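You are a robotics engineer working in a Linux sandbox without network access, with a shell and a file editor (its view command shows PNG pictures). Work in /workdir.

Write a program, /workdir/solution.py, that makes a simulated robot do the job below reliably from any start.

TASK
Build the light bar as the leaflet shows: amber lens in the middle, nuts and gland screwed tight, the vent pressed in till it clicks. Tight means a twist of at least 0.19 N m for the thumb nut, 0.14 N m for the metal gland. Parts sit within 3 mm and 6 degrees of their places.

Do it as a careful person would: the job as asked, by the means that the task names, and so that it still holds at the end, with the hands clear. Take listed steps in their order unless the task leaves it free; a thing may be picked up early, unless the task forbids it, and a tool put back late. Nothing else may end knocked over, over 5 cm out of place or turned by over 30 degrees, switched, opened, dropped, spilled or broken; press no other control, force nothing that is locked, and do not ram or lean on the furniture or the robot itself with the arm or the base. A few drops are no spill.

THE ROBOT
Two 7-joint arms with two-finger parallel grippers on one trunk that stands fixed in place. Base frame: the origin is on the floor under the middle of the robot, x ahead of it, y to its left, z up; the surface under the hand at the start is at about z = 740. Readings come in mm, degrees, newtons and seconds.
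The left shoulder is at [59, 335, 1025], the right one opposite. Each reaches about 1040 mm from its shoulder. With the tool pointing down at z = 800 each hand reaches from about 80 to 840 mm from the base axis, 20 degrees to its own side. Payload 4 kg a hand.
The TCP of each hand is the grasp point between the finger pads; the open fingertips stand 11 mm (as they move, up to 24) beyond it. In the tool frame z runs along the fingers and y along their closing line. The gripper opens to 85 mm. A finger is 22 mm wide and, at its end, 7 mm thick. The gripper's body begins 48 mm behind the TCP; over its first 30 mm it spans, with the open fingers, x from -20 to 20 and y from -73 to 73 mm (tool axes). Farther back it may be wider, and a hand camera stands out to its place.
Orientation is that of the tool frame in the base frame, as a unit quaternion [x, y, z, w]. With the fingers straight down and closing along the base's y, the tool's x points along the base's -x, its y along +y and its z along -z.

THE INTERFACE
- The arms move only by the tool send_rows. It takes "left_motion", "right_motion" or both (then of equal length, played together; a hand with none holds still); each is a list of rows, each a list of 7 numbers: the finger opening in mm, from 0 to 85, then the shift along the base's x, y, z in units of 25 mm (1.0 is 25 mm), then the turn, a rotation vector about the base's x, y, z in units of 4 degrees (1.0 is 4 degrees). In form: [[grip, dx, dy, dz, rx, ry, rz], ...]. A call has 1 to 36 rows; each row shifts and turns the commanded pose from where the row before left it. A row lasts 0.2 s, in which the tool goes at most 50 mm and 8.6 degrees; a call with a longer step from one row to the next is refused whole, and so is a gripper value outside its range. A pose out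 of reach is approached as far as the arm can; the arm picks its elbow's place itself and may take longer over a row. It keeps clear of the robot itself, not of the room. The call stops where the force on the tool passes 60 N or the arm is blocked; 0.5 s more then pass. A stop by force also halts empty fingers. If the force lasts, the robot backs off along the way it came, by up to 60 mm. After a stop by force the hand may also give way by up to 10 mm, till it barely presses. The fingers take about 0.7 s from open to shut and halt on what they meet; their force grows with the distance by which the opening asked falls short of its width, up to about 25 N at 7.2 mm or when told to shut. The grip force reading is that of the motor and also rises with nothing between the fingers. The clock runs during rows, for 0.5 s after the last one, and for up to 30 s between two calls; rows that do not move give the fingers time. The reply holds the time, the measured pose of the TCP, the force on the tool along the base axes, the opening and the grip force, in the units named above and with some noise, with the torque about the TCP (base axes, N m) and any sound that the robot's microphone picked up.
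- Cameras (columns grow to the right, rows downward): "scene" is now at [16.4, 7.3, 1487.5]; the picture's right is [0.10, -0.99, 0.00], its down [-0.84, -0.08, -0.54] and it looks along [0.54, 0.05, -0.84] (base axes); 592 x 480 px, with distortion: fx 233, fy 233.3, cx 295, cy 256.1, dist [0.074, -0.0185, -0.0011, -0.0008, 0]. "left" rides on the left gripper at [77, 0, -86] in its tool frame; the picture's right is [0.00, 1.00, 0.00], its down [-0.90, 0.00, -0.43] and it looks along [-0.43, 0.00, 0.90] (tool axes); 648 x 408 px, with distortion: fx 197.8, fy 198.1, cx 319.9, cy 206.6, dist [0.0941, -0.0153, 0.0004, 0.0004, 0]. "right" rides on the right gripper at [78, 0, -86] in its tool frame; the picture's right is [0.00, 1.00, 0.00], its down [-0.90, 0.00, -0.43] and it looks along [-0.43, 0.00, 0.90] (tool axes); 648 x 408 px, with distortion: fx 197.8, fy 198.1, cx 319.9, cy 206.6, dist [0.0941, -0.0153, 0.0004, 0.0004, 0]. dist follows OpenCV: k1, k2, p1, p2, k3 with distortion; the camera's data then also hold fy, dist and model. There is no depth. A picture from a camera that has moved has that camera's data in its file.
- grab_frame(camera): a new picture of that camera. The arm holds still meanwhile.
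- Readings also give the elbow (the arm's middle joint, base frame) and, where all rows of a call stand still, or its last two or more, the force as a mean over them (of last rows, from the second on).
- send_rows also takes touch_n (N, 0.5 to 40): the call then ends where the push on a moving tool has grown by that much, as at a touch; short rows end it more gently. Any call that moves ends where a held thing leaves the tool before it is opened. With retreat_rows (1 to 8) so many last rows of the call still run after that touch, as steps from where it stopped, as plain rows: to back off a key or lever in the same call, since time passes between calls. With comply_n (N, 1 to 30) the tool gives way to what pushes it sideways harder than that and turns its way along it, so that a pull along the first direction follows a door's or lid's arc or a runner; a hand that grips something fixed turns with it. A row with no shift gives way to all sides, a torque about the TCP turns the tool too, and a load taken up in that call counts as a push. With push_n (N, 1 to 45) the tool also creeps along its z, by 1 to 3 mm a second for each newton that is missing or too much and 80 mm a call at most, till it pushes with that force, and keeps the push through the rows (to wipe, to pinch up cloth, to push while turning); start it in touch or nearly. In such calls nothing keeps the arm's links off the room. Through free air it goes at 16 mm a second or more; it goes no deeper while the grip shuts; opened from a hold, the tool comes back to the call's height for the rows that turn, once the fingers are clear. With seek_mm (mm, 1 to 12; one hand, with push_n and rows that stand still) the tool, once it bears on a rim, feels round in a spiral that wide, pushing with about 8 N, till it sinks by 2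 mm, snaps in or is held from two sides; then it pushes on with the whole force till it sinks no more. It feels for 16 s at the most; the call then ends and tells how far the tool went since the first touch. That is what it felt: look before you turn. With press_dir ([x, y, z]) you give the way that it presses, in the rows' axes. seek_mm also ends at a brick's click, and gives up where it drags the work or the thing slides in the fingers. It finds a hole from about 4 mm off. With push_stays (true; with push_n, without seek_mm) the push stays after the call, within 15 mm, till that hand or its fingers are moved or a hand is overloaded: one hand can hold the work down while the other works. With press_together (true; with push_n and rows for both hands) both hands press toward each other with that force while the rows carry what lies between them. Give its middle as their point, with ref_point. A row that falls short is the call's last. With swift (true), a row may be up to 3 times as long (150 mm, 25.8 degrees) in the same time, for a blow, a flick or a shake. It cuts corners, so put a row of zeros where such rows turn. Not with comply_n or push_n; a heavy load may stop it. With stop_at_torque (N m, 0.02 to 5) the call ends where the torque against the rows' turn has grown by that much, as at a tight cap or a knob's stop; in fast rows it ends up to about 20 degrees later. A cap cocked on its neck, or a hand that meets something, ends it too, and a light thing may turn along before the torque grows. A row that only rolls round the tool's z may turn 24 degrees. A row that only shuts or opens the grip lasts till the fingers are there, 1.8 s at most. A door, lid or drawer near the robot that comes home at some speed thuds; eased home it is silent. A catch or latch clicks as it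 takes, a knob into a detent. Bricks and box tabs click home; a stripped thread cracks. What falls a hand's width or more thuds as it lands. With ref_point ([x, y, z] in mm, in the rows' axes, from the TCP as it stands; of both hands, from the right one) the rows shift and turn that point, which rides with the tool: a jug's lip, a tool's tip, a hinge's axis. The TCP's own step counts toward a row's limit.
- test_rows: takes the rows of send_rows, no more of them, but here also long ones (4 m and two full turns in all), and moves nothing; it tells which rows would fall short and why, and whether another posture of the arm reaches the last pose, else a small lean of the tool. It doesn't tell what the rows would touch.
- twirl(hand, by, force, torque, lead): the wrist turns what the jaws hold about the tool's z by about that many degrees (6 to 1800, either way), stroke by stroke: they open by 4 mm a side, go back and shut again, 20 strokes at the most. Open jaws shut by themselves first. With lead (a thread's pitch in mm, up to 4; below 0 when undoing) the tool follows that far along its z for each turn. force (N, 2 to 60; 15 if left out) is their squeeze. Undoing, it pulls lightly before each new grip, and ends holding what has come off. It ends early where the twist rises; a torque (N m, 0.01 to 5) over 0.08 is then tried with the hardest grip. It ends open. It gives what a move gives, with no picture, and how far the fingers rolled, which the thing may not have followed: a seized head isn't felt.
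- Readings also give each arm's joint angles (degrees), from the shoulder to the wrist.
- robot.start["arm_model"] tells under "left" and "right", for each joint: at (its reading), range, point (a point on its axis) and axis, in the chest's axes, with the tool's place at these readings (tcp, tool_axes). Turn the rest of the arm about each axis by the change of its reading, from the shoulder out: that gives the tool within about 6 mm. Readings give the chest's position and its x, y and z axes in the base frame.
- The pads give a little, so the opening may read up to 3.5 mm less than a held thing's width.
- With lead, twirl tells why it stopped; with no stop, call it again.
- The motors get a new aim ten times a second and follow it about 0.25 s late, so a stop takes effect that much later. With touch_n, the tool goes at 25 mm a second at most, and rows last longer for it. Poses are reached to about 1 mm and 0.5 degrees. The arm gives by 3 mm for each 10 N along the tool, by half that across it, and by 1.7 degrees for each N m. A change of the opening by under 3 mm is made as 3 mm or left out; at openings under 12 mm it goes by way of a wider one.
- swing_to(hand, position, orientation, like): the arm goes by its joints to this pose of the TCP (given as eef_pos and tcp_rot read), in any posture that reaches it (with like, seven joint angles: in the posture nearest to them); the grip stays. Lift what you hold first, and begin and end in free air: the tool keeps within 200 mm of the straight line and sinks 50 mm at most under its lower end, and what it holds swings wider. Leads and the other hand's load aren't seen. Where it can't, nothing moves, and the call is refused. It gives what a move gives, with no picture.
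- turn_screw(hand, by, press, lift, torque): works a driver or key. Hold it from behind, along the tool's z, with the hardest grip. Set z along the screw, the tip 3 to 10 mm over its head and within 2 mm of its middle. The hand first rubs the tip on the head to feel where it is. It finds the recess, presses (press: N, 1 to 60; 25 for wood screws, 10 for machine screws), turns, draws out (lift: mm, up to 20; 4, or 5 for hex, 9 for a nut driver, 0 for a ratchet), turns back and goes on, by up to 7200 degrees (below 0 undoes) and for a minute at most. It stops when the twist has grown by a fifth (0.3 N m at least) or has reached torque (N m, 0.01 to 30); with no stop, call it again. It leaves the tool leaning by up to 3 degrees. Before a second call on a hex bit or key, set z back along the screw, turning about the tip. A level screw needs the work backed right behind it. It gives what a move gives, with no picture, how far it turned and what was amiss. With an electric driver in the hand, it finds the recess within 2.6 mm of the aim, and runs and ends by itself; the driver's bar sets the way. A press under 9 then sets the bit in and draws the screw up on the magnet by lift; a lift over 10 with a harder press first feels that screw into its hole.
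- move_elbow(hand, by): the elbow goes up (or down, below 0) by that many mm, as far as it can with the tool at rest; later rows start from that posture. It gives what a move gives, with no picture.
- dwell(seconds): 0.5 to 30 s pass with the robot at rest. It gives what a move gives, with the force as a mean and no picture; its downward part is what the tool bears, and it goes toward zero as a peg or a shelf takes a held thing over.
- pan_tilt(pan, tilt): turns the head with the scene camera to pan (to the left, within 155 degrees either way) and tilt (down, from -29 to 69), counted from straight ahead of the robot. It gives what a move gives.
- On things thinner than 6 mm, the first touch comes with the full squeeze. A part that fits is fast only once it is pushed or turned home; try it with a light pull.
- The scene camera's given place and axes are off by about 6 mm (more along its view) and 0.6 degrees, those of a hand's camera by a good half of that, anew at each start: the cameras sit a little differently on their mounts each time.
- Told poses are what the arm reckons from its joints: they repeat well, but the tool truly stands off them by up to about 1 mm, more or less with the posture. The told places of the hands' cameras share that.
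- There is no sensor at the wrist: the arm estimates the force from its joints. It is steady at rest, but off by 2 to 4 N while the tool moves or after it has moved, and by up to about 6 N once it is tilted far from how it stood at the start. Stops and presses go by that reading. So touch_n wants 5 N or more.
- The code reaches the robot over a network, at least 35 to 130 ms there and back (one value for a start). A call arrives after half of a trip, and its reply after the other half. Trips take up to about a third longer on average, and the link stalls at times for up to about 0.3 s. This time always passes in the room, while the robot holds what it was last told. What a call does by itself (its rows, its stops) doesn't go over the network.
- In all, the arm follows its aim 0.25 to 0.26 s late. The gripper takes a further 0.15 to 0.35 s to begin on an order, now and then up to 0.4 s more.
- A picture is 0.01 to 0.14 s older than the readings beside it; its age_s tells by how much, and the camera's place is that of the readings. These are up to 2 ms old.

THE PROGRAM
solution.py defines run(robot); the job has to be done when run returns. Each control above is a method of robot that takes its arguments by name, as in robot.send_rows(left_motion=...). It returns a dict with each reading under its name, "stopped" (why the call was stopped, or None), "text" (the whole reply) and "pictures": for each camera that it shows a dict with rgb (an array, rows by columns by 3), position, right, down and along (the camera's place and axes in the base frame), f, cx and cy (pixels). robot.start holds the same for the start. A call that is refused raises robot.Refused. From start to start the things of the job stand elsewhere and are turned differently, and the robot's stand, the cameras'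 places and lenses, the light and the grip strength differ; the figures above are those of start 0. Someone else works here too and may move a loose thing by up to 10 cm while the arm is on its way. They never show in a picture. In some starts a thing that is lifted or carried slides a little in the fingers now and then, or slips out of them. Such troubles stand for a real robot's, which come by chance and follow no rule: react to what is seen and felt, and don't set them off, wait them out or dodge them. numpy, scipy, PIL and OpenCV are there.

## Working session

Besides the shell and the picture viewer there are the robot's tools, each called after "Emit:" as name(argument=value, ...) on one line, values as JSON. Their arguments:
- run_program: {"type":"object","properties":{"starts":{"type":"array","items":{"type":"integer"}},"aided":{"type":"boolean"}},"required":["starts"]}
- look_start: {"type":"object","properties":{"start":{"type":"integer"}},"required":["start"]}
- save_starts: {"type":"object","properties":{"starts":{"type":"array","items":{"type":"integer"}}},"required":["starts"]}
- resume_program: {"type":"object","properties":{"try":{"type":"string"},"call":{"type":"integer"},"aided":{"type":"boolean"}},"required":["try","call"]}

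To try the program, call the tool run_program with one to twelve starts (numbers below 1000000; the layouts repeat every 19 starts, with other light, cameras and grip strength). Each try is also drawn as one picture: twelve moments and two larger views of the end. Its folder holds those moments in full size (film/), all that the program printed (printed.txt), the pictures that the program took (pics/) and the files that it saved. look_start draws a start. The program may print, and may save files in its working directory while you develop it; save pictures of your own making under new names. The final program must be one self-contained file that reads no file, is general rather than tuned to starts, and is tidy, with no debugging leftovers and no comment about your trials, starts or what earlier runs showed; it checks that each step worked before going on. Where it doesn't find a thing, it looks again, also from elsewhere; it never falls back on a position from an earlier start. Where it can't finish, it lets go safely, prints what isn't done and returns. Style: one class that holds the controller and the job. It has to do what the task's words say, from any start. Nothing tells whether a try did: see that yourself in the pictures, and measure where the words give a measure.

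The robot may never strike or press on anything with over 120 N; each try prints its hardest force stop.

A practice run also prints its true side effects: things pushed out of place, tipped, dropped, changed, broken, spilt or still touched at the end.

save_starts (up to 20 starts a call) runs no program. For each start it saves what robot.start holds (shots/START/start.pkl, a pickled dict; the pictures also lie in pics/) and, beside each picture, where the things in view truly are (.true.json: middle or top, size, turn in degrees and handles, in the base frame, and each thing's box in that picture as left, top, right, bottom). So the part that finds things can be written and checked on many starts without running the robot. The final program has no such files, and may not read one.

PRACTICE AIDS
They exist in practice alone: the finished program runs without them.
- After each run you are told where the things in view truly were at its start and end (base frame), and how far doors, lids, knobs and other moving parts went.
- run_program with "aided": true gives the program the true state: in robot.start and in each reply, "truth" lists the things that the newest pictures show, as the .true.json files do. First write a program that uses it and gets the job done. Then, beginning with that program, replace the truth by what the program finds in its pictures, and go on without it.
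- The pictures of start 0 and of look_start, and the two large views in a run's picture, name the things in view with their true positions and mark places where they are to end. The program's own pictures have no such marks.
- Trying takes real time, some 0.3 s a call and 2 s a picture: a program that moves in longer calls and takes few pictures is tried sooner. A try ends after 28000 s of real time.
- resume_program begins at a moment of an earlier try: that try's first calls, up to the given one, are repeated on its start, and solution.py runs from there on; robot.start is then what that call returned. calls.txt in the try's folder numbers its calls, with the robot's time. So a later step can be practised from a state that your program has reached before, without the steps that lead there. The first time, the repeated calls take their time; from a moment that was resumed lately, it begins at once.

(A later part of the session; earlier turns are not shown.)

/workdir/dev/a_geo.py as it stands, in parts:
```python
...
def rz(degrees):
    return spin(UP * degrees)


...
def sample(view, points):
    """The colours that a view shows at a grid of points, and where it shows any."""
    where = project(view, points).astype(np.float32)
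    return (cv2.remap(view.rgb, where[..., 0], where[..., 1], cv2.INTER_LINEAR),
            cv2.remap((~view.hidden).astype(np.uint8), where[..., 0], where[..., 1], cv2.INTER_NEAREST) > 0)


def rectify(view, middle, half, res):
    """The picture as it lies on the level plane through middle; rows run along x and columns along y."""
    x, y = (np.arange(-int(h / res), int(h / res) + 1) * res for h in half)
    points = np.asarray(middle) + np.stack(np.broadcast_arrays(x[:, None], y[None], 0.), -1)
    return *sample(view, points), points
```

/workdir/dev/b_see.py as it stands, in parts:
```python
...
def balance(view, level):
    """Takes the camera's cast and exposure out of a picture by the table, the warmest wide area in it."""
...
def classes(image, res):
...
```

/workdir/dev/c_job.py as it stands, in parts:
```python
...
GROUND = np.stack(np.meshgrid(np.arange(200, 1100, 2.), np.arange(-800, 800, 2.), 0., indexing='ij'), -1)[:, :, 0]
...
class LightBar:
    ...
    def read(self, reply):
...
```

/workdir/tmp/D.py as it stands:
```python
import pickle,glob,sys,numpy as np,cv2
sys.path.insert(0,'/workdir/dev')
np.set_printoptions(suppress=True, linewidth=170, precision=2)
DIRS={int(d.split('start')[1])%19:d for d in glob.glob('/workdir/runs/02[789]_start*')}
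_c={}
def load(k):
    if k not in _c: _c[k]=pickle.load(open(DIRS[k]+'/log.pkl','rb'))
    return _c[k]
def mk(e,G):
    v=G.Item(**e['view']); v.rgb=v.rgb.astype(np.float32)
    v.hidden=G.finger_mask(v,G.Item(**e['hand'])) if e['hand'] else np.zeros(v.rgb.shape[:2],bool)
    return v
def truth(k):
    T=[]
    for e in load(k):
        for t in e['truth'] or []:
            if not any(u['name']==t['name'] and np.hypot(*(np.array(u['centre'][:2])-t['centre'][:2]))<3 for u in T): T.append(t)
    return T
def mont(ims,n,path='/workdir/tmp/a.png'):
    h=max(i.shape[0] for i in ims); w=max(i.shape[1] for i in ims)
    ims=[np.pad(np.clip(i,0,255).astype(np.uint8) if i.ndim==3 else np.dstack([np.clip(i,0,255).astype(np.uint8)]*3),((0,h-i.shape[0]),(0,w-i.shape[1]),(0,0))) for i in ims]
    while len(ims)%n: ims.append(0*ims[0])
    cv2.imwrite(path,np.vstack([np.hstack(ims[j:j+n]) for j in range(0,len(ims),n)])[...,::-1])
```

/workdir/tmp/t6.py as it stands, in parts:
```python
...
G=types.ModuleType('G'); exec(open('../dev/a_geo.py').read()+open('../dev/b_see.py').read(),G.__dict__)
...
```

View /workdir/start0/pics/000_scene.png

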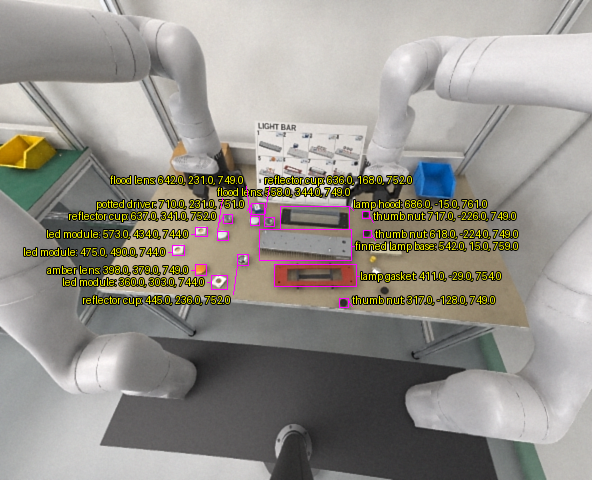

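```bash
cd /workdir && cat dev/old/e4.py; echo ----; cat dev/old/e9.py; echo ----; cat dev/old/e10.py; echo ----; cat dev/old/e2.py; echo; cat tmp/t6.py; cat shots/0/pics/000_scene.true.json | head -40
```

```text
def run(robot):
    b=X(robot); h='left'; T=739.8; b.opening[h]=76
    B=np.array([541.34,13.12,763.4]); by=-91.66
    def place(h,kind,pos,rot,B,by,seat,width,top):
        rel=b.rot(h).T@(pos-b.pos(h)); relR=b.rot(h).T@rot
        tgt=B+rz(by)@[-31.2,0,seat]; R=rz(by)@relR.T
        b.move(h,tgt+[0,0,65]-R@rel,R); b.move(h,tgt+[0,0,top+5]-R@rel,R,gain=1,hold=1,step=15)
        f=fit([b.look(h,kind+' over')],MODEL[kind],b.pos(h)+b.rot(h)@rel,b.rot(h)@relR,[5,5,.01,.01,.01,3],least=2)
        print('over',f.pos,round(f.yaw,2),round(f.share,2),b.rot(h).T@(f.pos-b.pos(h)),rel,b.st[h+'_grip_width'])
        rel=b.rot(h).T@(f.pos-b.pos(h)); relR=b.rot(h).T@f.rot;  R=rz(by)@relR.T
        f0=b.st[h+'_force'][2]
        for z in np.arange(top+3.5,-5,-1.5):
            b.move(h,tgt+[0,0,z]-R@rel,R,gain=.5 if z>top-1 else 0,hold=2)
            print('  z',round(z,1),b.err(h),b.st[h+'_force'],b.st[h+'_wrist_torque'])
            if b.st[h+'_force'][2]-f0>6: break
        b.look(h,kind+' down')
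        b.grip(h,min(85,width+10)); b.sync(h); b.move(h,b.pos(h)+[0,0,70],step=15); b.look(h,kind+' done'); b.tr(kind)
    try:
        place(h,'gasket',np.array([409.51,-29.65,836.4]),rz(-83.75),B,by,0,84,14.6)
        b.move(h,[400,560,1000],tool(-90))
        h='right'; T=739.1
        b.move(h,[620,-30,900],tool(90),grip=85); b.look(h); 
        for k in range(2):
            t=b.truth('hood')[0]; c=np.array([*t['centre'][:2],T]); R=tool(t['yaw']+180)
            b.move(h,c+[0,0,90],R,hold=1); v=b.look(h,'hood above'); b.tr('hood')
        f=fit([v],MODEL['hood'],c,rz(t['yaw']),[5,5,.01,.01,.01,3],least=2); print(f.pos,f.yaw,f.share)
        R=tool(f.yaw+180); b.move(h,f.pos+[0,0,70],R,grip=72,hold=2); b.move(h,f.pos+[0,0,42],gain=.7,step=10,touch_n=8); b.brief(h,'down')
        b.grip(h,40); b.brief(h,'grip')
        f=fit([b.look(h,'hood held')],MODEL['hood'],f.pos,f.rot,[5,5,.01,.01,.01,3],least=2); print(f.pos,f.yaw,f.share)
        p0=b.pos(h); b.move(h,p0+[0,0,95]); b.brief(h,'lift')
        f=fit([b.look(h,'hood lifted')],MODEL['hood'],f.pos+b.pos(h)-p0,f.rot,[5,5,3,3,3,3],least=2); print(f.pos,angles(rz(90)@f.rot),f.share); b.tr('hood')
        place(h,'hood',f.pos,rz(f.yaw),np.array([540.68,14.66,763.0]),-91.6,4,56,10.6)
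    finally: b.dump()
----
def run(robot):
    b=X(robot); h='right'; by=-91.6
    try:
        def roll(yaw,dz=0,grip=None,**k):
            p0,R0=b.aim[h]; dy=wrap(yaw-heading(R0)); n=int(np.ceil(abs(dy)/k.pop('ang',20)))
            rows=[[float(b.opening[h]),0,0,dz/n/25,0,0,dy/n/4]]*n
            b.aim[h]=(p0+[0,0,dz],rz(dy)@R0)
            o=b.call('send_rows',**{h+'_motion':rows},**k)
            if o['stopped']: print('STOP',o['stopped']); b.sync(h)
        n=0
        for i in range(26):
            b.grip(h,33); roll(by+15); b.move(h,[509.3,-78,809.3],tool(by+15),gain=1)
            o=b.call('twirl',hand=h,by=70,force=15,torque=.25,lead=1.); ex=b.extra(); b.sync(h); b.opening[h]=b.st[h+'_grip_width']
            b.look(h,'s%d'%i); t=min(b.truth('nut'),key=lambda t:abs(t['centre'][0]-510)); B=b.truth('base')
            print(i,round(b.st['clock']),'nut',t['centre'],t['yaw'],t['tilt'],'base',[(x['centre'],x['yaw']) for x in B],'w',b.st[h+'_grip_width'],b.st[h+'_force'],'T',b.st[h+'_wrist_torque'][2],b.pos(h),round(heading(b.rot(h)),1),ex)
            if o['stopped']: n+=1
            if n>2: break
    finally: b.dump()
----
def run(robot):
    b=X(robot); h='right'; by=-91.6
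    try:
        def roll(yaw,dz=0,grip=None,**k):
            p0,R0=b.aim[h]; dy=wrap(yaw-heading(R0)); n=int(np.ceil(abs(dy)/k.pop('ang',20)))
            rows=[[float(b.opening[h]),0,0,dz/n/25,0,0,dy/n/4]]*n+[[float(b.opening[h]),0,0,0,0,0,0]]*k.pop('hold',0)
            b.aim[h]=(p0+[0,0,dz],rz(dy)@R0)
            o=b.call('send_rows',**{h+'_motion':rows},**k)
            if o['stopped']: print('STOP',o['stopped']); b.sync(h)
        for k in range(3):
            b.grip(h,33); roll(by+15); b.move(h,[508.3,-78,808.3],tool(by+15),gain=1); b.still(h,3); print('open',b.st[h+'_wrist_torque']); b.grip(h,0); b.still(h,3); b.brief(h,'shut')
            for i in range(1,19):
                roll(by+15-4*i,hold=3)
                ex=b.extra(); T=b.st[h+'_wrist_torque']
                if k>0 or i%4==0:
                    b.look(h,'s%d'%i); t=min(b.truth('nut'),key=lambda t:abs(t['centre'][0]-510)); B=b.truth('base')
                    print(k,i,'nut',t['centre'],t['yaw'],'base',[(x['centre'],x['yaw']) for x in B],'w',b.st[h+'_grip_width'],b.st[h+'_force'],'T',T[2],round(heading(b.rot(h)),1),ex)
                else: print(k,i,T[2],ex)
        print(t)
    finally: b.dump()
----
def run(robot):
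    b=X(robot); h='left'; T=739.8
    B=np.array([541.34,13.12,763.4]); by=-91.66
    def do(kind,name,near,yaw,width,tipz,x,seat,clear,off=(0,0)):
        for attempt in range(3):
            t=min(b.truth(name),key=lambda t:np.hypot(*(np.array(t['centre'][:2])-near)))
            c=np.array([*t['centre'][:2],T])-[.3,1.3,0]
            y=(wrap(t['yaw']+yaw+90,180)-90) if yaw is not None else (-90 if near[1]==168 else 0 if near[1]!=231 else -90)
            b.move(h,c+[0,0,130]-tool(y)@LENS_AT*[1,1,0],tool(y),grip=width+14)
            b.move(h,c+[0,0,75]-tool(y)@LENS_AT*[1,1,0],tool(y),hold=1)
            f=fit([b.look(h,kind+' above')],MODEL[kind],c,rz(t['yaw']),[5,5,.01,.01,.01,5 if yaw is not None else .01])
            print(kind,'found',f.pos,round(f.yaw,2),round(f.share,2))
            if yaw is not None: y+=wrap(f.yaw+yaw-y,180)
            g=f.pos+[0,0,tipz+tip_reach(width)]
            b.move(h,g+[0,0,40],tool(y)); b.move(h,g+[0,0,3],gain=1); b.move(h,g,gain=.7)
            b.grip(h,width-9); b.brief(h,'grip')
            rel=b.rot(h).T@(f.pos-b.pos(h)); relR=b.rot(h).T@f.rot
            f0=fit([b.look(h,kind+' held')],MODEL[kind],f.pos,f.rot,[5,5,.01,.01,.01,5 if yaw is not None else .01])
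            print('held',f0.pos,round(f0.yaw,2),round(f0.share,2),b.rot(h).T@(f0.pos-b.pos(h)))
            b.move(h,g+[0,0,95])
            if b.st[h+'_grip_width']>width-3: break
            b.look(h,'lost'); b.tr(name)
        tgt=B+rz(by)@[x,0,seat]+[*off,0]
        R=tool(by)
        b.move(h,tgt+[0,0,70]-R@rel,R)
        b.move(h,tgt+[0,0,clear+4]-R@rel,R,gain=1,hold=1)
        f=fit([b.look(h,kind+' over')],MODEL[kind],b.pos(h)+b.rot(h)@rel,b.rot(h)@relR,[5,5,.01,.01,.01,5 if yaw is not None else .01])
        print('over',f.pos,round(f.yaw,2),round(f.share,2),b.rot(h).T@(f.pos-b.pos(h)),b.st[h+'_grip_width'])
        rel=b.rot(h).T@(f.pos-b.pos(h))
        f0=b.st[h+'_force'][2]
        for z in np.arange(clear+2.5,-8,-1.5):
            b.move(h,tgt+[0,0,z]-R@rel,R,gain=.7 if z>clear-1 else 0,hold=2)
            print('  z',round(z,1),b.err(h)[:3],b.st[h+'_force']) if b.st[h+'_force'][2]-f0>1.5 else 0
            if b.st[h+'_force'][2]-f0>6: break
        b.look(h,kind+' down')
        b.grip(h,width+8); b.sync(h); b.move(h,b.pos(h)+[0,0,60]); b.look(h,kind+' done'); b.tr(name)
    try:
        do('cup','cup',(637,341),None,38,15,-57.1,3,7)
        do('cup','cup',(445,236),None,38,15,-9.9,3,7,(1.2,0))
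        do('cup','cup',(636,168),None,38,15,37.3,3,7,(0,1.2))
        do('flood','flood',(558,344),None,38,7,-57.1,22,7)
        do('amber','amber',(398,379),None,38,7,-9.9,22,7,(1.2,0))
        do('flood','flood',(642,231),None,38,7,37.3,22,7,(0,1.2))
    finally: b.dump()

from D import *
import time,types
G=types.ModuleType('G'); exec(open('../dev/a_geo.py').read()+open('../dev/b_see.py').read(),G.__dict__)
if __name__=='__main__':
  import collections
  st=collections.defaultdict(list); crops=collections.defaultdict(list)
  kinds=sys.argv[1].split(',')
  for k in range(19):
    for i,e in enumerate(load(k)):
        if not(e['tag']=='survey' and e['view']['pos'][0]>500): continue
        v=mk(e,G); G.balance(v,740); T=load(k)[0]['truth']
        for kind in kinds:
            t0=time.time()
            F=G.scan(v,kind,np.r_[v.pos[:2],752 if kind=='gasket' else 740],450 if kind in ('base','hood','gasket') else 300)
            for f in F:
                d=[(G.gap(f.pos,t['centre']),t) for t in T if kind in t['name']]
                d=min(d,key=lambda a:a[0]) if d else (99,None)
                if d[0]<15: st[kind].append((d[0],f.alone))
                elif f.alone<float(sys.argv[2]): st[kind+'x'].append(0)
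                else:
                    im=G.rectify(v,f.pos+[0,0,15],(45,45),1)[0]; cv2.putText(im,f'{k}.{i}{kind[:2]}',(0,10),0,.4,(0,255,0),1);cv2.putText(im,'%.2f'%f.alone,(0,88),0,.4,(0,255,0),1); crops[kind].append(im)
            for t in T:
                if kind in t['name'] and not any(G.gap(f.pos,t['centre'])<15 for f in F):
                    im,ok,_=G.rectify(v,np.array([*t['centre'][:2],t['foot_top_z'][1]]),(45,45),1)
                    if ok[20:70,20:70].mean()>.97 and G.gap(v.pos,t['centre'])<290: cv2.putText(im,f'{k}.{i}{kind[:2]}',(0,10),0,.4,(255,0,0),1); crops[kind].append(im)
  for kind in kinds: print(kind,len(st[kind]),np.percentile(st[kind] or [0],[0,10,50,90,100],axis=0).T.ravel(),len(st[kind+'x']),len(crops[kind]))
  mont(sum(crops.values(),[])[:200],20)
{"time_s": 0.0, "things": [{"name": "finned lamp base", "centre": [542.0, 15.0, 759.0], "size": [346.0, 86.0, 38.0], "yaw": -92.0, "tilt": 0, "foot_top_z": [740.0, 778.0], "box": [259, 229, 351, 260]}, {"name": "potted driver", "centre": [710.0, 231.0, 751.0], "size": [36.0, 47.0, 22.0], "yaw": 23.0, "tilt": 0, "foot_top_z": [740.0, 762.0], "box": [251, 203, 264, 214]}, {"name": "led module", "centre": [573.0, 434.0, 744.0], "size": [38.0, 38.0, 9.0], "yaw": -170.0, "tilt": 0, "foot_top_z": [740.0, 749.0], "box": [195, 227, 207, 236]}, {"name": "reflector cup", "centre": [637.0, 341.0, 752.0], "size": [38.0, 38.0, 25.0], "yaw": -138.0, "tilt": 0, "foot_top_z": [740.0, 765.0], "box": [223, 214, 232, 223]}, {"name": "flood lens", "centre": [558.0, 344.0, 749.0], "size": [38.0, 38.0, 18.0], "yaw": -5.0, "tilt": 0, "foot_top_z": [740.0, 757.0], "box": [217, 231, 228, 240]}, {"name": "led module", "centre": [475.0, 490.0, 744.0], "size": [38.0, 38.0, 9.0], "yaw": 105.0, "tilt": 0, "foot_top_z":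 [740.0, 749.0], "box": [172, 245, 184, 255]}, {"name": "reflector cup", "centre": [445.0, 236.0, 752.0], "size": [38.0, 38.0, 25.0], "yaw": 176.0, "tilt": 0, "foot_top_z": [740.0, 765.0], "box": [237, 254, 248, 265]}, {"name": "amber lens", "centre": [398.0, 379.0, 749.0], "size": [38.0, 38.0, 18.0], "yaw": -50.0, "tilt": 0, "foot_top_z": [740.0, 757.0], "box": [195, 264, 206, 275]}, {"name": "led module", "centre": [360.0, 303.0, 744.0], "size": [38.0, 38.0, 9.0], "yaw": -23.0, "tilt": 0, "foot_top_z": [740.0, 749.0], "box": [211, 275, 227, 289]}, {"name": "reflector cup", "centre": [636.0, 168.0, 752.0], "size": [38.0, 38.0, 25.0], "yaw": -6.0, "tilt": 0, "foot_top_z": [740.0, 765.0], "box": [264, 217, 274, 226]}, {"name": "flood lens", "centre": [642.0, 231.0, 749.0], "size": [38.0, 38.0, 18.0], "yaw": 12.0, "tilt": 0, "foot_top_z": [740.0, 757.0], "box": [250, 216, 259, 225]}, {"name": "lamp gasket", "centre": [411.0, -29.0, 754.0], "size": [282.0, 84.0, 4.0], "yaw": -84.0, "tilt": 0, "foot_top_z": [752.0, 756.0], "box": [274, 264, 356, 286]}, {"name": "lamp hood", "centre": [686.0, -15.0, 761.0], "size": [282.0, 84.0, 42.0], "yaw": -90.0, "tilt": 0, "foot_top_z": [740.0, 782.0], "box": [280, 206, 349, 229]}, {"name": "thumb nut", "centre": [618.0, -224.0, 749.0], "size": [25.0, 25.0, 19.0], "yaw": -94.0, "tilt": 0, "foot_top_z": [740.0, 759.0], "box": [363, 230, 371, 237]}, {"name": "thumb nut", "centre": [717.0, -226.0, 749.0], "size": [25.0, 25.0, 19.0], "yaw": -122.0, "tilt": 0, "foot_top_z": [740.0, 759.0], "box": [362, 211, 369, 218]}, {"name": "thumb nut", "centre": [317.0, -128.0, 749.0], "size": [25.0, 25.0, 19.0], "yaw": 158.0, "tilt": 0, "foot_top_z": [740.0, 759.0], "box": [339, 298, 348, 307]}]}
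```

```bash
cd /workdir && python3 - <<'E'
import sys; sys.path.insert(0,'tmp')
from D import *
for k in range(19):
    T=truth(k)
    s=''
    for t in T:
        n=t['name'].split()[-1][:4] if 'amber' not in t['name'] else 'ambr'
        s+=f" {n}({t['centre'][0]:.0f},{t['centre'][1]:.0f}"+(f",{t['yaw']:.0f})" if n in('base','hood','gask') else ')')
    print(k,s)
E
```

```text
0  base(542,15,-92) driv(710,231) modu(573,434) cup(638,340) lens(558,344) modu(475,490) cup(445,236) ambr(398,379) modu(360,303) cup(636,168) lens(642,231) gask(411,-29,-84) hood(686,-16,-90) nut(618,-224) nut(717,-227) nut(317,-128)
1  base(513,-128,-87) driv(462,346) modu(407,222) cup(568,207) lens(677,226) modu(445,126) cup(637,40) ambr(495,231) modu(364,142) cup(345,305) lens(624,136) gask(389,-68,-87) hood(645,-220,-89) nut(382,-331) nut(486,-478) nut(393,-471)
2  base(573,-106,-84) driv(681,202) modu(466,363) cup(648,128) lens(676,340) modu(421,210) cup(754,157) ambr(492,179) modu(469,291) cup(378,85) lens(579,128) gask(425,-137,-92) hood(695,-107,-90) nut(507,-538) nut(393,-433) nut(444,-353)
3  base(631,-92,-84) driv(780,151) modu(494,163) cup(483,247) lens(630,280) modu(498,343) cup(656,383) ambr(811,251) modu(485,93) cup(631,209) lens(636,137) gask(492,-164,-87) hood(775,-66,-92) nut(445,-398) nut(750,-310) nut(496,-347)
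4  base(575,-2,-90) driv(499,218) modu(423,364) cup(588,373) lens(525,370) modu(460,292) cup(705,285) ambr(535,509) modu(416,193) cup(776,395) lens(599,227) gask(457,9,-94) hood(701,37,90) nut(490,-207) nut(500,-387) nut(537,-320)
5  base(613,21,-92) driv(698,276) modu(560,346) cup(805,274) lens(562,497) modu(458,413) cup(546,268) ambr(727,444) modu(898,193) cup(457,180) lens(633,247) gask(494,-4,-94) hood(727,26,-93) nut(763,-172) nut(446,-227) nut(755,-253)
6  base(637,-51,-89) driv(790,219) modu(528,420) cup(512,108) lens(559,207) modu(455,342) cup(526,320) ambr(694,401) modu(683,180) cup(716,269) lens(834,147) gask(504,-93,-88) hood(799,-82,-96) nut(536,-266) nut(500,-380) nut(419,-139)
7  base(561,-27,-93) driv(404,168) modu(467,353) cup(429,428) lens(726,334) modu(419,279) cup(709,413) ambr(709,239) modu(644,311) cup(531,261) lens(488,194) gask(438,-47,-90) hood(709,43,94) nut(410,-344) nut(415,-418) nut(760,-413)
8  base(600,-9,-88) driv(484,525) modu(410,419) cup(634,397) lens(612,497) modu(615,269) cup(603,333) ambr(491,386) modu(476,205) cup(781,279) lens(448,276) gask(482,-10,-90) hood(707,19,-90) nut(456,-306) nut(708,-192) nut(377,-38)
9  base(595,71,-89) driv(677,499) modu(473,313) cup(839,318) lens(507,487) modu(668,373) cup(400,373) ambr(662,605) modu(479,387) cup(542,555) lens(563,330) gask(466,88,-87) hood(715,136,-89) nut(424,-167) nut(733,-146) nut(685,-84)
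10  base(611,-26,-92) driv(726,136) modu(467,312) cup(547,215) lens(683,280) modu(615,340) cup(566,275) ambr(534,464) modu(890,166) cup(512,381) lens(717,201) gask(482,-27,-90) hood(772,-60,-88) nut(457,-263) nut(581,-231) nut(789,-248)
11  base(513,43,-87) driv(695,209) modu(527,318) cup(541,399) lens(586,461) modu(331,421) cup(421,523) ambr(396,358) modu(390,240) cup(624,273) lens(614,187) gask(389,53,-93) hood(672,-6,103) nut(356,-317) nut(443,-201) nut(348,-130) cup(572,342) cup(580,327)
12  base(516,51,-90) driv(522,380) modu(355,540) cup(554,454) lens(451,347) modu(440,412) cup(625,448) ambr(371,374) modu(363,273) cup(435,491) lens(649,241) gask(395,50,-90) hood(661,40,93) nut(443,-199) nut(322,-59) nut(625,-156)
13  base(581,4,-95) driv(428,304) modu(653,390) cup(464,471) lens(602,327) modu(427,233) cup(688,181) ambr(722,317) modu(414,389) cup(499,277) lens(582,241) gask(449,23,-91) hood(759,-5,-89) nut(672,-332) nut(536,-318) nut(492,-241)
14  base(659,-82,-86) driv(771,324) modu(489,291) cup(455,403) lens(561,333) modu(443,171) cup(520,450) ambr(644,372) modu(512,133) cup(550,253) lens(596,138) gask(489,-52,-95) hood(804,103,-93) nut(480,-357) nut(811,-293) nut(752,-146)
15  base(571,-134,-95) driv(576,112) modu(433,204) cup(725,195) lens(650,184) modu(411,280) cup(489,135) ambr(519,364) modu(641,276) cup(438,361) lens(723,128) gask(431,-98,-91) hood(695,-120,-91) nut(460,-310) nut(383,-369) nut(687,-352)
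16  base(582,-51,-90) driv(487,124) modu(395,189) cup(651,465) lens(455,434) modu(497,258) cup(681,109) ambr(642,225) modu(531,182) cup(767,199) lens(596,161) gask(445,-50,-90) hood(698,-105,-89) nut(397,-443) nut(687,-436) nut(403,-260)
17  base(615,-21,-87) driv(722,206) modu(564,425) cup(485,351) lens(589,314) modu(474,245) cup(596,521) ambr(743,455) modu(762,311) cup(653,233) lens(582,243) gask(477,40,-87) hood(764,-7,104) nut(884,-229) nut(592,-350) nut(718,-393)
18  base(598,-37,-90) driv(555,462) modu(439,332) cup(353,240) lens(592,379) modu(494,242) cup(604,266) ambr(676,278) modu(679,185) cup(518,335) lens(403,165) gask(475,-65,-85) hood(732,-124,-87) nut(645,-457) nut(431,-261) nut(692,-450)
```

```bash
cd /workdir && cat dev/old/e1.py; cd tmp; cat > t13.py <<'E'
from t6 import *
ims=[]
for k in (0,1,2,3,4,5):
    for e in load(k):
        if e['tag'] not in ('survey',) and 'driver' in e['tag']:
            v=mk(e,G); G.balance(v,740)
            t=[t for t in truth(k) if 'driver' in t['name']][0]
            u=np.mgrid[-35:35:.2,-35:35:.2]; P=np.r_[t['centre'][:2],745]+np.stack([u[0],u[1],0*u[0]],-1)@G.rz(t['yaw']).T
            ims.append(G.sample(v,P)[0])
print([e['tag'] for e in load(0)])
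mont(ims,3)
E
python3 t13.py
```

```text
def run(robot):
    b=X(robot); h='left'; T=739.8
    b.move('right',[400,-560,1000],tool(90))
    B=np.array([541.34,13.12,763.4]); by=-91.66
    def do(kind,name,near,yaw,width,tipz,x,seat,clear,off=(0,0)):
        for attempt in range(3):
            t=min(b.truth(name),key=lambda t:np.hypot(*(np.array(t['centre'][:2])-near)))
            c=np.array([*t['centre'][:2],T])-[.3,1.3,0]
            y=(wrap(t['yaw']+yaw+90,180)-90) if yaw is not None else -60
            b.move(h,c+[0,0,130]-tool(y)@LENS_AT*[1,1,0],tool(y),grip=width+14)
            b.move(h,c+[0,0,75]-tool(y)@LENS_AT*[1,1,0],tool(y),hold=1)
            f=fit([b.look(h,kind+' above')],MODEL[kind],c,rz(t['yaw']),[5,5,.1,.01,.01,5 if yaw is not None else .01])
            print(kind,'found',f.pos,round(f.yaw,2),round(f.share,2))
            if yaw is not None: y+=wrap(f.yaw+yaw-y,180)
            g=f.pos+[0,0,tipz+tip_reach(width)]
            b.move(h,g+[0,0,40],tool(y)); b.move(h,g+[0,0,3],gain=1); b.move(h,g,gain=.7)
            b.grip(h,width-9); b.brief(h,'grip')
            rel=b.rot(h).T@(f.pos-b.pos(h)); relR=b.rot(h).T@f.rot
            f0=fit([b.look(h,kind+' held')],MODEL[kind],f.pos,f.rot,[5,5,.1,.01,.01,5 if yaw is not None else .01])
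            print('held',f0.pos,round(f0.yaw,2),round(f0.share,2),b.rot(h).T@(f0.pos-b.pos(h)))
            b.move(h,g+[0,0,85])
            if b.st[h+'_grip_width']>width-3: break
            b.look(h,'lost'); b.tr(name)
        tgt=B+rz(by)@[x,0,seat]+[*off,0]
        R=tool(by)
        b.move(h,tgt+[0,0,70]-R@rel,R)
        b.move(h,tgt+[0,0,clear+4]-R@rel,R,gain=1,hold=1)
        f=fit([b.look(h,kind+' over')],MODEL[kind],b.pos(h)+b.rot(h)@rel,b.rot(h)@relR,[5,5,.1,.01,.01,5 if yaw is not None else .01])
        print('over',f.pos,round(f.yaw,2),round(f.share,2),b.rot(h).T@(f.pos-b.pos(h)),b.st[h+'_grip_width'])
        rel=b.rot(h).T@(f.pos-b.pos(h))
        f0=b.st[h+'_force'][2]
        for z in np.arange(clear+2.5,-3,-1.5):
            b.move(h,tgt+[0,0,z]-R@rel,R,gain=.7 if z>clear-1 else 0,hold=2)
            print('  z',round(z,1),b.err(h),b.st[h+'_force'])
            if b.st[h+'_force'][2]-f0>6: break
        b.look(h,kind+' down')
        b.grip(h,width+8); b.sync(h); b.move(h,b.pos(h)+[0,0,60]); b.look(h,kind+' done'); b.tr(name)
    try:
        do('driver','driver',(710,231),0,26.6,7,-104.3,0,8)
        do('module','module',(573,434),0,38,1.5,-57.1,0,8)
        do('module','module',(475,490),0,38,1.5,-9.9,0,8,(.7,0))
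        do('module','module',(360,303),0,38,1.5,37.3,0,8,(0,.7))
    finally: b.dump()
['scene', 'cal', 'cal', 'cal', 'cal', 'cal', 'cal', 'cal', 'cal', 'base', 'hood', 'survey', 'survey', 'survey', 'cup', 'cup', 'cup', 'module', 'flood', 'amber', 'driver', 'cal', 'cal', 'cal', 'cal', 'cal', 'cal', 'cal', 'cal', 'base', 'hood', 'survey', 'survey', 'survey', 'nut']
```

View /workdir/tmp/a.png

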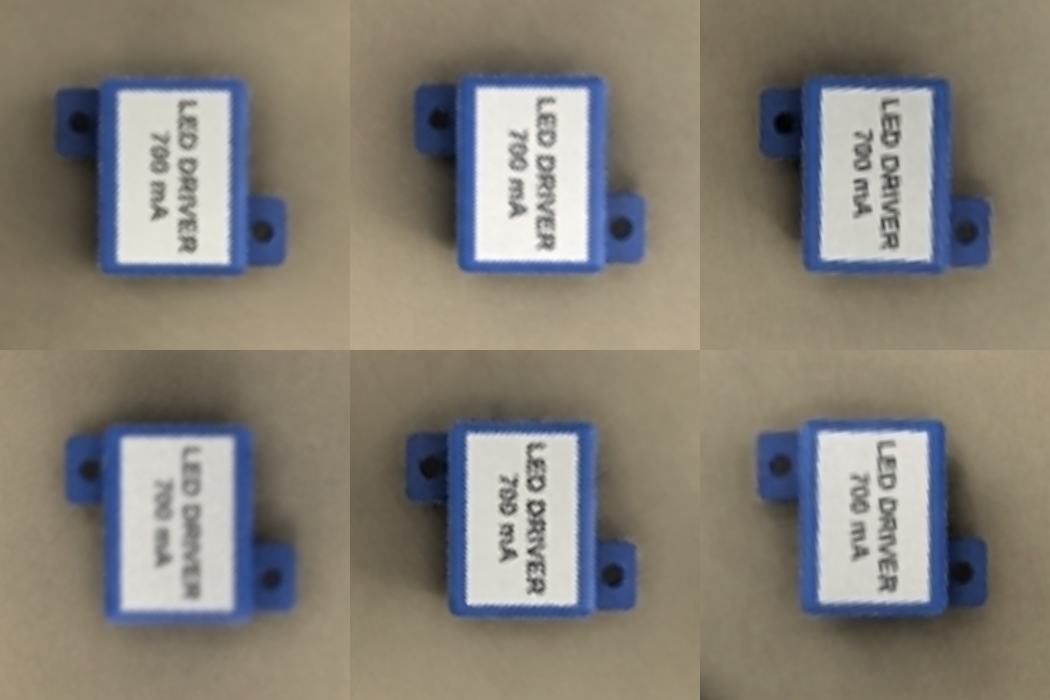

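```bash
cd /workdir/tmp; cat > t14.py <<'E'
from D import *
import types
G=types.ModuleType('G'); exec(open('../dev/a_geo.py').read()+open('../dev/b_see.py').read()+open('../dev/c_job.py').read(),G.__dict__)
from scipy import ndimage
ims=[]
for k in map(int,sys.argv[1:]):
    ground=np.zeros(G.GROUND.shape[:2],np.int8); pic=np.zeros((*ground.shape,3))
    for e in load(k):
        if e['tag'] in('scene','cal'): continue
        v=mk(e,G); G.balance(v,740); h=v.pos[2]-740
        image,valid=G.sample(v,G.GROUND+G.UP*744)
        valid&=np.linalg.norm((G.GROUND-v.pos)[...,:2],axis=2)<1.1*h
        table=ndimage.median_filter(G.classes(image,2.)['table'],3)
        ground[valid]=np.where(table,1,-1)[valid]; pic[valid]=image[valid]
    other=(ground<0).astype(np.uint8)
    wide=cv2.morphologyEx(other,cv2.MORPH_OPEN,cv2.getStructuringElement(cv2.MORPH_ELLIPSE,(35,35)))>0
    pic[(ground<0)&~ndimage.binary_erosion(ground<0)]=(0,255,0)
    pic[wide&~ndimage.binary_erosion(wide,iterations=2)]=(255,0,255)
    for t in truth(k):
        p=((np.array(t['centre'][:2])-[200,-800])/2).astype(int); cv2.circle(pic,(int(p[1]),int(p[0])),3,(255,0,0),-1)
    ims.append(pic[::-1,::-1])
mont(ims,2)
E
python3 t14.py 5 10 17 14 9 3
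```

```text
(no output)
```

View /workdir/tmp/a.png

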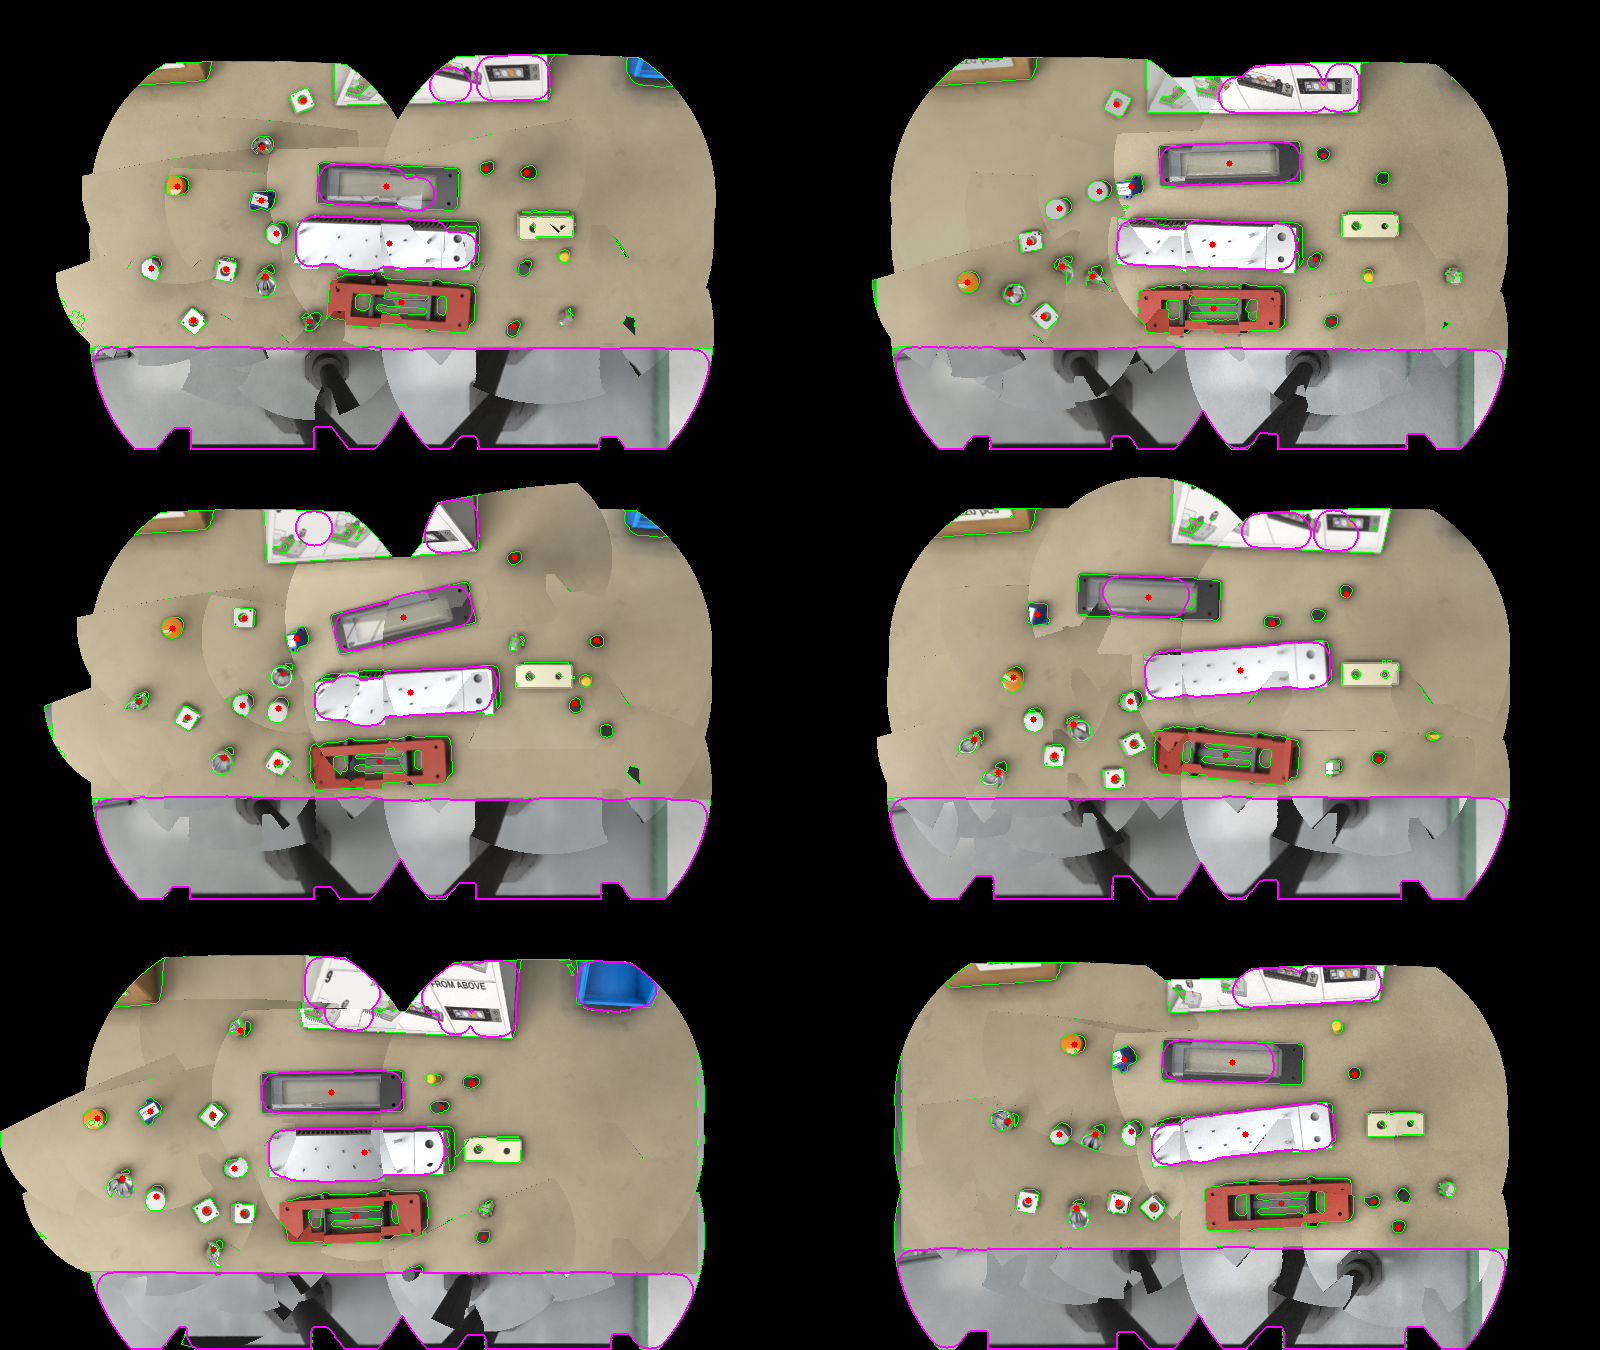

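```bash
cd /workdir; grep -l "^gland \[" runs/0*/printed.txt; grep -h "^gland \[" runs/0[012]*/printed.txt | head; grep -h -i "twist" runs/0*/printed.txt | cut -c1-600 | sed -n '1,3p;$p'; grep -h -i "snap" runs/0*/printed.txt | cut -c1-300 | head -3; for d in runs/01[0-9]_*; do echo $d $(grep -c twirl $d/calls.txt) $(tail -1 $d/calls.txt | cut -c1-60); done
```

```text
runs/024_start0/printed.txt
runs/026_start0/printed.txt
runs/030_start38/printed.txt
runs/030_start39/printed.txt
runs/030_start40/printed.txt
runs/030_start41/printed.txt
runs/030_start43/printed.txt
runs/030_start45/printed.txt
runs/030_start47/printed.txt
runs/030_start48/printed.txt
runs/030_start49/printed.txt
runs/030_start51/printed.txt
gland [ 659.71 -338.41  739.1 ] 1.0
gland [ 658.86 -337.81  739.1 ] 1.0
15 689 nut [508.0, -78.0, 782.0] -169.0 0 base [([540.0, 15.0, 759.0], -92.0)] w 37.1 [-0.6, -0.2, -1.7] T -0.18 [507.7 -77.9 809.9] -93.7 ['fingers rolled: 1.0', 'strokes: 2', 'stopped: the twist at the wrist rose to the torque asked for']
16 704 nut [508.0, -78.0, 782.0] -173.0 0 base [([540.0, 15.0, 759.0], -92.0)] w 37.1 [-1.6, -1.6, -1.2] T 0.06 [507.5 -78.9 809.6] -98.4 ['fingers rolled: 17.0', 'strokes: 2', 'stopped: the twist at the wrist rose to the torque asked for']
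17 720 nut [508.0, -78.0, 782.0] 180.0 0 base [([540.0, 15.0, 759.0], -92.0)] w 37.1 [0.2, -1.7, -0.1] T 0.05 [507.2 -78.7 809.1] -105.7 ['fingers rolled: 22.0', 'strokes: 2', 'stopped: the twist at the wrist rose to the torque asked for']
0.3 221 [] base [([542.0, 14.0, 759.0], -92.0)] w 35.2 -39.9 ['fingers rolled: 2.0', 'strokes: 2', 'stopped: the twist at the wrist rose to the torque asked for']
  z 29.5 12.4 [-0.16 -0.35  7.5 ] [-2.4, -2.7, 15.4] ['heard: snap']
runs/010_start0 0 292 317.2 s grab_frame
runs/011_start0 0 339 372.0 s grab_frame
runs/012_start0 0 368 403.1 s grab_frame
runs/013_start0 2 373 411.3 s grab_frame
runs/014_start0 4 399 484.9 s grab_frame
runs/015_start0 2 395 433.2 s grab_frame
runs/016_start0 2 403 442.3 s grab_frame
runs/017_start0 2 468 511.8 s grab_frame
runs/018_start0 20 558 720.2 s grab_frame
runs/019_start0 16 650 759.7 s grab_frame
```

```bash
cd /workdir; grep -v "^  " runs/018_start0/printed.txt | cut -c1-260 | tail -22; cut -c1-260 runs/026_start0/printed.txt | tail -16; cd tmp; cat > t15.py <<'E'
from t6 import *
ims=[]
for d in ('024','026'):
    L=pickle.load(open(f'../runs/{d}_start0/log.pkl','rb'))
    print([(i,e['tag']) for i,e in enumerate(L)])
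    for e in L:
        if e['tag']=='above':
            v=G.Item(**e['view']); v.rgb=v.rgb.astype(np.float32); v.hidden=np.zeros(v.rgb.shape[:2],bool)
            ims.append(G.rectify(v,np.r_[v.pos[:2],765],(30,30),.2)[0])
mont(ims,4)
E
python3 t15.py
```

```text
0 522 nut [509.0, -78.0, 785.0] 90.0 0 base [([540.0, 15.0, 759.0], -92.0)] w 37.6 [-1.3, -1.5, -2.0] T 0.06 [508.7 -78.4 808.2] -147.0 ['fingers rolled: 70.0', 'strokes: 2']
1 533 nut [509.0, -78.0, 785.0] 20.0 0 base [([540.0, 15.0, 759.0], -92.0)] w 36.0 [-0.8, -0.8, -1.8] T -0.14 [508.6 -78.5 810.3] -146.5 ['fingers rolled: 70.0', 'strokes: 2']
2 544 nut [509.0, -78.0, 785.0] -50.0 0 base [([540.0, 15.0, 759.0], -92.0)] w 37.6 [-0.8, 0.0, -0.5] T 0.0 [508.8 -78.4 808.7] -147.0 ['fingers rolled: 70.0', 'strokes: 2']
3 554 nut [509.0, -78.0, 784.0] -120.0 0 base [([540.0, 15.0, 759.0], -92.0)] w 37.6 [0.3, -1.2, 0.0] T -0.14 [508.6 -78.3 809.9] -147.1 ['fingers rolled: 70.0', 'strokes: 2']
4 564 nut [509.0, -78.0, 784.0] 169.0 0 base [([540.0, 15.0, 759.0], -92.0)] w 36.0 [1.1, -0.2, -1.2] T -0.12 [508.2 -78.9 809.3] -146.8 ['fingers rolled: 70.0', 'strokes: 2']
5 575 nut [509.0, -78.0, 784.0] 100.0 0 base [([540.0, 15.0, 759.0], -92.0)] w 37.6 [0.9, 1.0, -0.1] T -0.11 [508.1 -78.7 809.1] -146.9 ['fingers rolled: 70.0', 'strokes: 2']
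6 586 nut [509.0, -78.0, 784.0] 30.0 0 base [([540.0, 15.0, 759.0], -92.0)] w 37.6 [0.2, -1.0, 0.6] T -0.06 [508.7 -78.2 809. ] -146.6 ['fingers rolled: 70.0', 'strokes: 2']
7 596 nut [509.0, -78.0, 784.0] -40.0 0 base [([540.0, 15.0, 759.0], -92.0)] w 36.0 [0.1, -0.4, -0.2] T 0.06 [507.7 -78.2 809. ] -146.9 ['fingers rolled: 70.0', 'strokes: 2']
8 607 nut [508.0, -78.0, 783.0] -110.0 0 base [([540.0, 15.0, 759.0], -92.0)] w 37.6 [-1.1, -0.3, -1.9] T -0.16 [508.1 -78.4 810.1] -146.6 ['fingers rolled: 70.0', 'strokes: 2']
9 619 nut [508.0, -78.0, 783.0] -180.0 0 base [([540.0, 15.0, 759.0], -92.0)] w 37.6 [-0.2, -0.8, 0.0] T 0.01 [508.4 -78.1 808.6] -146.6 ['fingers rolled: 70.0', 'strokes: 2']
10 630 nut [508.0, -78.0, 783.0] 110.0 0 base [([540.0, 15.0, 759.0], -92.0)] w 36.5 [-0.5, -1.7, -1.8] T 0.03 [507.9 -78.8 809.9] -146.6 ['fingers rolled: 70.0', 'strokes: 2']
11 641 nut [508.0, -78.0, 783.0] 40.0 0 base [([540.0, 15.0, 759.0], -92.0)] w 37.1 [-0.2, -0.8, -1.8] T 0.05 [508.5 -78.2 809.2] -146.9 ['fingers rolled: 70.0', 'strokes: 2']
12 651 nut [508.0, -78.0, 783.0] -30.0 0 base [([540.0, 15.0, 759.0], -92.0)] w 37.6 [-1.4, -1.7, -0.5] T -0.12 [506.7 -79.5 809.2] -147.0 ['fingers rolled: 70.0', 'strokes: 2']
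13 662 nut [508.0, -78.0, 783.0] -100.0 0 base [([540.0, 15.0, 759.0], -92.0)] w 36.5 [0.2, -1.0, -0.5] T 0.03 [508.4 -78.2 808.6] -147.1 ['fingers rolled: 70.0', 'strokes: 2']
14 673 nut [508.0, -78.0, 782.0] -163.0 0 base [([540.0, 15.0, 759.0], -92.0)] w 37.1 [-0.1, -1.5, -1.1] T 0.05 [508.1 -77.5 809.1] -146.5 ['fingers rolled: 70.0', 'strokes: 2']
15 689 nut [508.0, -78.0, 782.0] -169.0 0 base [([540.0, 15.0, 759.0], -92.0)] w 37.1 [-0.6, -0.2, -1.7] T -0.18 [507.7 -77.9 809.9] -93.7 ['fingers rolled: 1.0', 'strokes: 2', 'stopped: the twist at the wrist rose to the torque asked for']
16 704 nut [508.0, -78.0, 782.0] -173.0 0 base [([540.0, 15.0, 759.0], -92.0)] w 37.1 [-1.6, -1.6, -1.2] T 0.06 [507.5 -78.9 809.6] -98.4 ['fingers rolled: 17.0', 'strokes: 2', 'stopped: the twist at the wrist rose to the torque asked for']
17 720 nut [508.0, -78.0, 782.0] 180.0 0 base [([540.0, 15.0, 759.0], -92.0)] w 37.1 [0.2, -1.7, -0.1] T 0.05 [507.2 -78.7 809.1] -105.7 ['fingers rolled: 22.0', 'strokes: 2', 'stopped: the twist at the wrist rose to the torque asked for']
  z -4.5 [0.9  0.35 4.4 ] [0.2, -0.9, 7.5] 
   truth []
   truth [([542.0, 15.0, 759.0], -92.0, 0)]
['fingers rolled: 860.0', 'strokes: 6'] 169.1
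[ 557.3 -133.2  801.6] [ 557.3 -134.   795.4]
0.15 180 [] base [([542.0, 14.0, 759.0], -92.0)] w 35.2 -91.9 ['fingers rolled: 60.0', 'strokes: 1']
0.2 188 [] base [([542.0, 14.0, 759.0], -92.0)] w 35.2 -91.5 ['fingers rolled: 60.0', 'strokes: 1']
0.2 197 [] base [([542.0, 14.0, 759.0], -92.0)] w 35.2 -91.6 ['fingers rolled: 60.0', 'strokes: 1']
0.3 207 [] base [([542.0, 14.0, 759.0], -92.0)] w 34.7 -91.5 ['fingers rolled: 60.0', 'strokes: 1']
0.3 221 [] base [([542.0, 14.0, 759.0], -92.0)] w 35.2 -39.9 ['fingers rolled: 2.0', 'strokes: 2', 'stopped: the twist at the wrist rose to the torque asked for']
0.4 230 [] base [([542.0, 14.0, 759.0], -92.0)] w 34.7 -91.3 ['fingers rolled: 60.0', 'strokes: 1']
0.4 240 [] base [([542.0, 14.0, 759.0], -92.0)] w 34.7 -91.5 ['fingers rolled: 60.0', 'strokes: 1']
0.6 250 [] base [([542.0, 14.0, 759.0], -92.0)] w 34.7 -92.1 ['fingers rolled: 60.0', 'strokes: 1']
0.6 260 [] base [([542.0, 14.0, 759.0], -92.0)] w 34.7 -91.5 ['fingers rolled: 60.0', 'strokes: 1']
1 268 [] base [([542.0, 14.0, 759.0], -92.0)] w 34.7 -91.8 ['fingers rolled: 60.0', 'strokes: 1']
1 277 [] base [([542.0, 14.0, 759.0], -92.0)] w 34.7 -91.3 ['fingers rolled: 60.0', 'strokes: 1']
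[(0, 'above'), (1, 'held'), (2, 'holes'), (3, 'over'), (4, 'down'), (5, 'let go'), (6, 's0'), (7, 's1'), (8, 's2'), (9, 's3'), (10, 's4'), (11, 's5'), (12, 's6'), (13, 's7'), (14, 's8'), (15, 's9')]
[(0, 'above'), (1, 'pre'), (2, 'held'), (3, 'holes'), (4, 'over'), (5, 'down'), (6, 'let go'), (7, 'pressed'), (8, 'above'), (9, 'over'), (10, 'let go'), (11, 's'), (12, 's'), (13, 's'), (14, 's'), (15, 's'), (16, 's'), (17, 's'), (18, 's'), (19, 's'), (20, 's'), (21, 's')]
```

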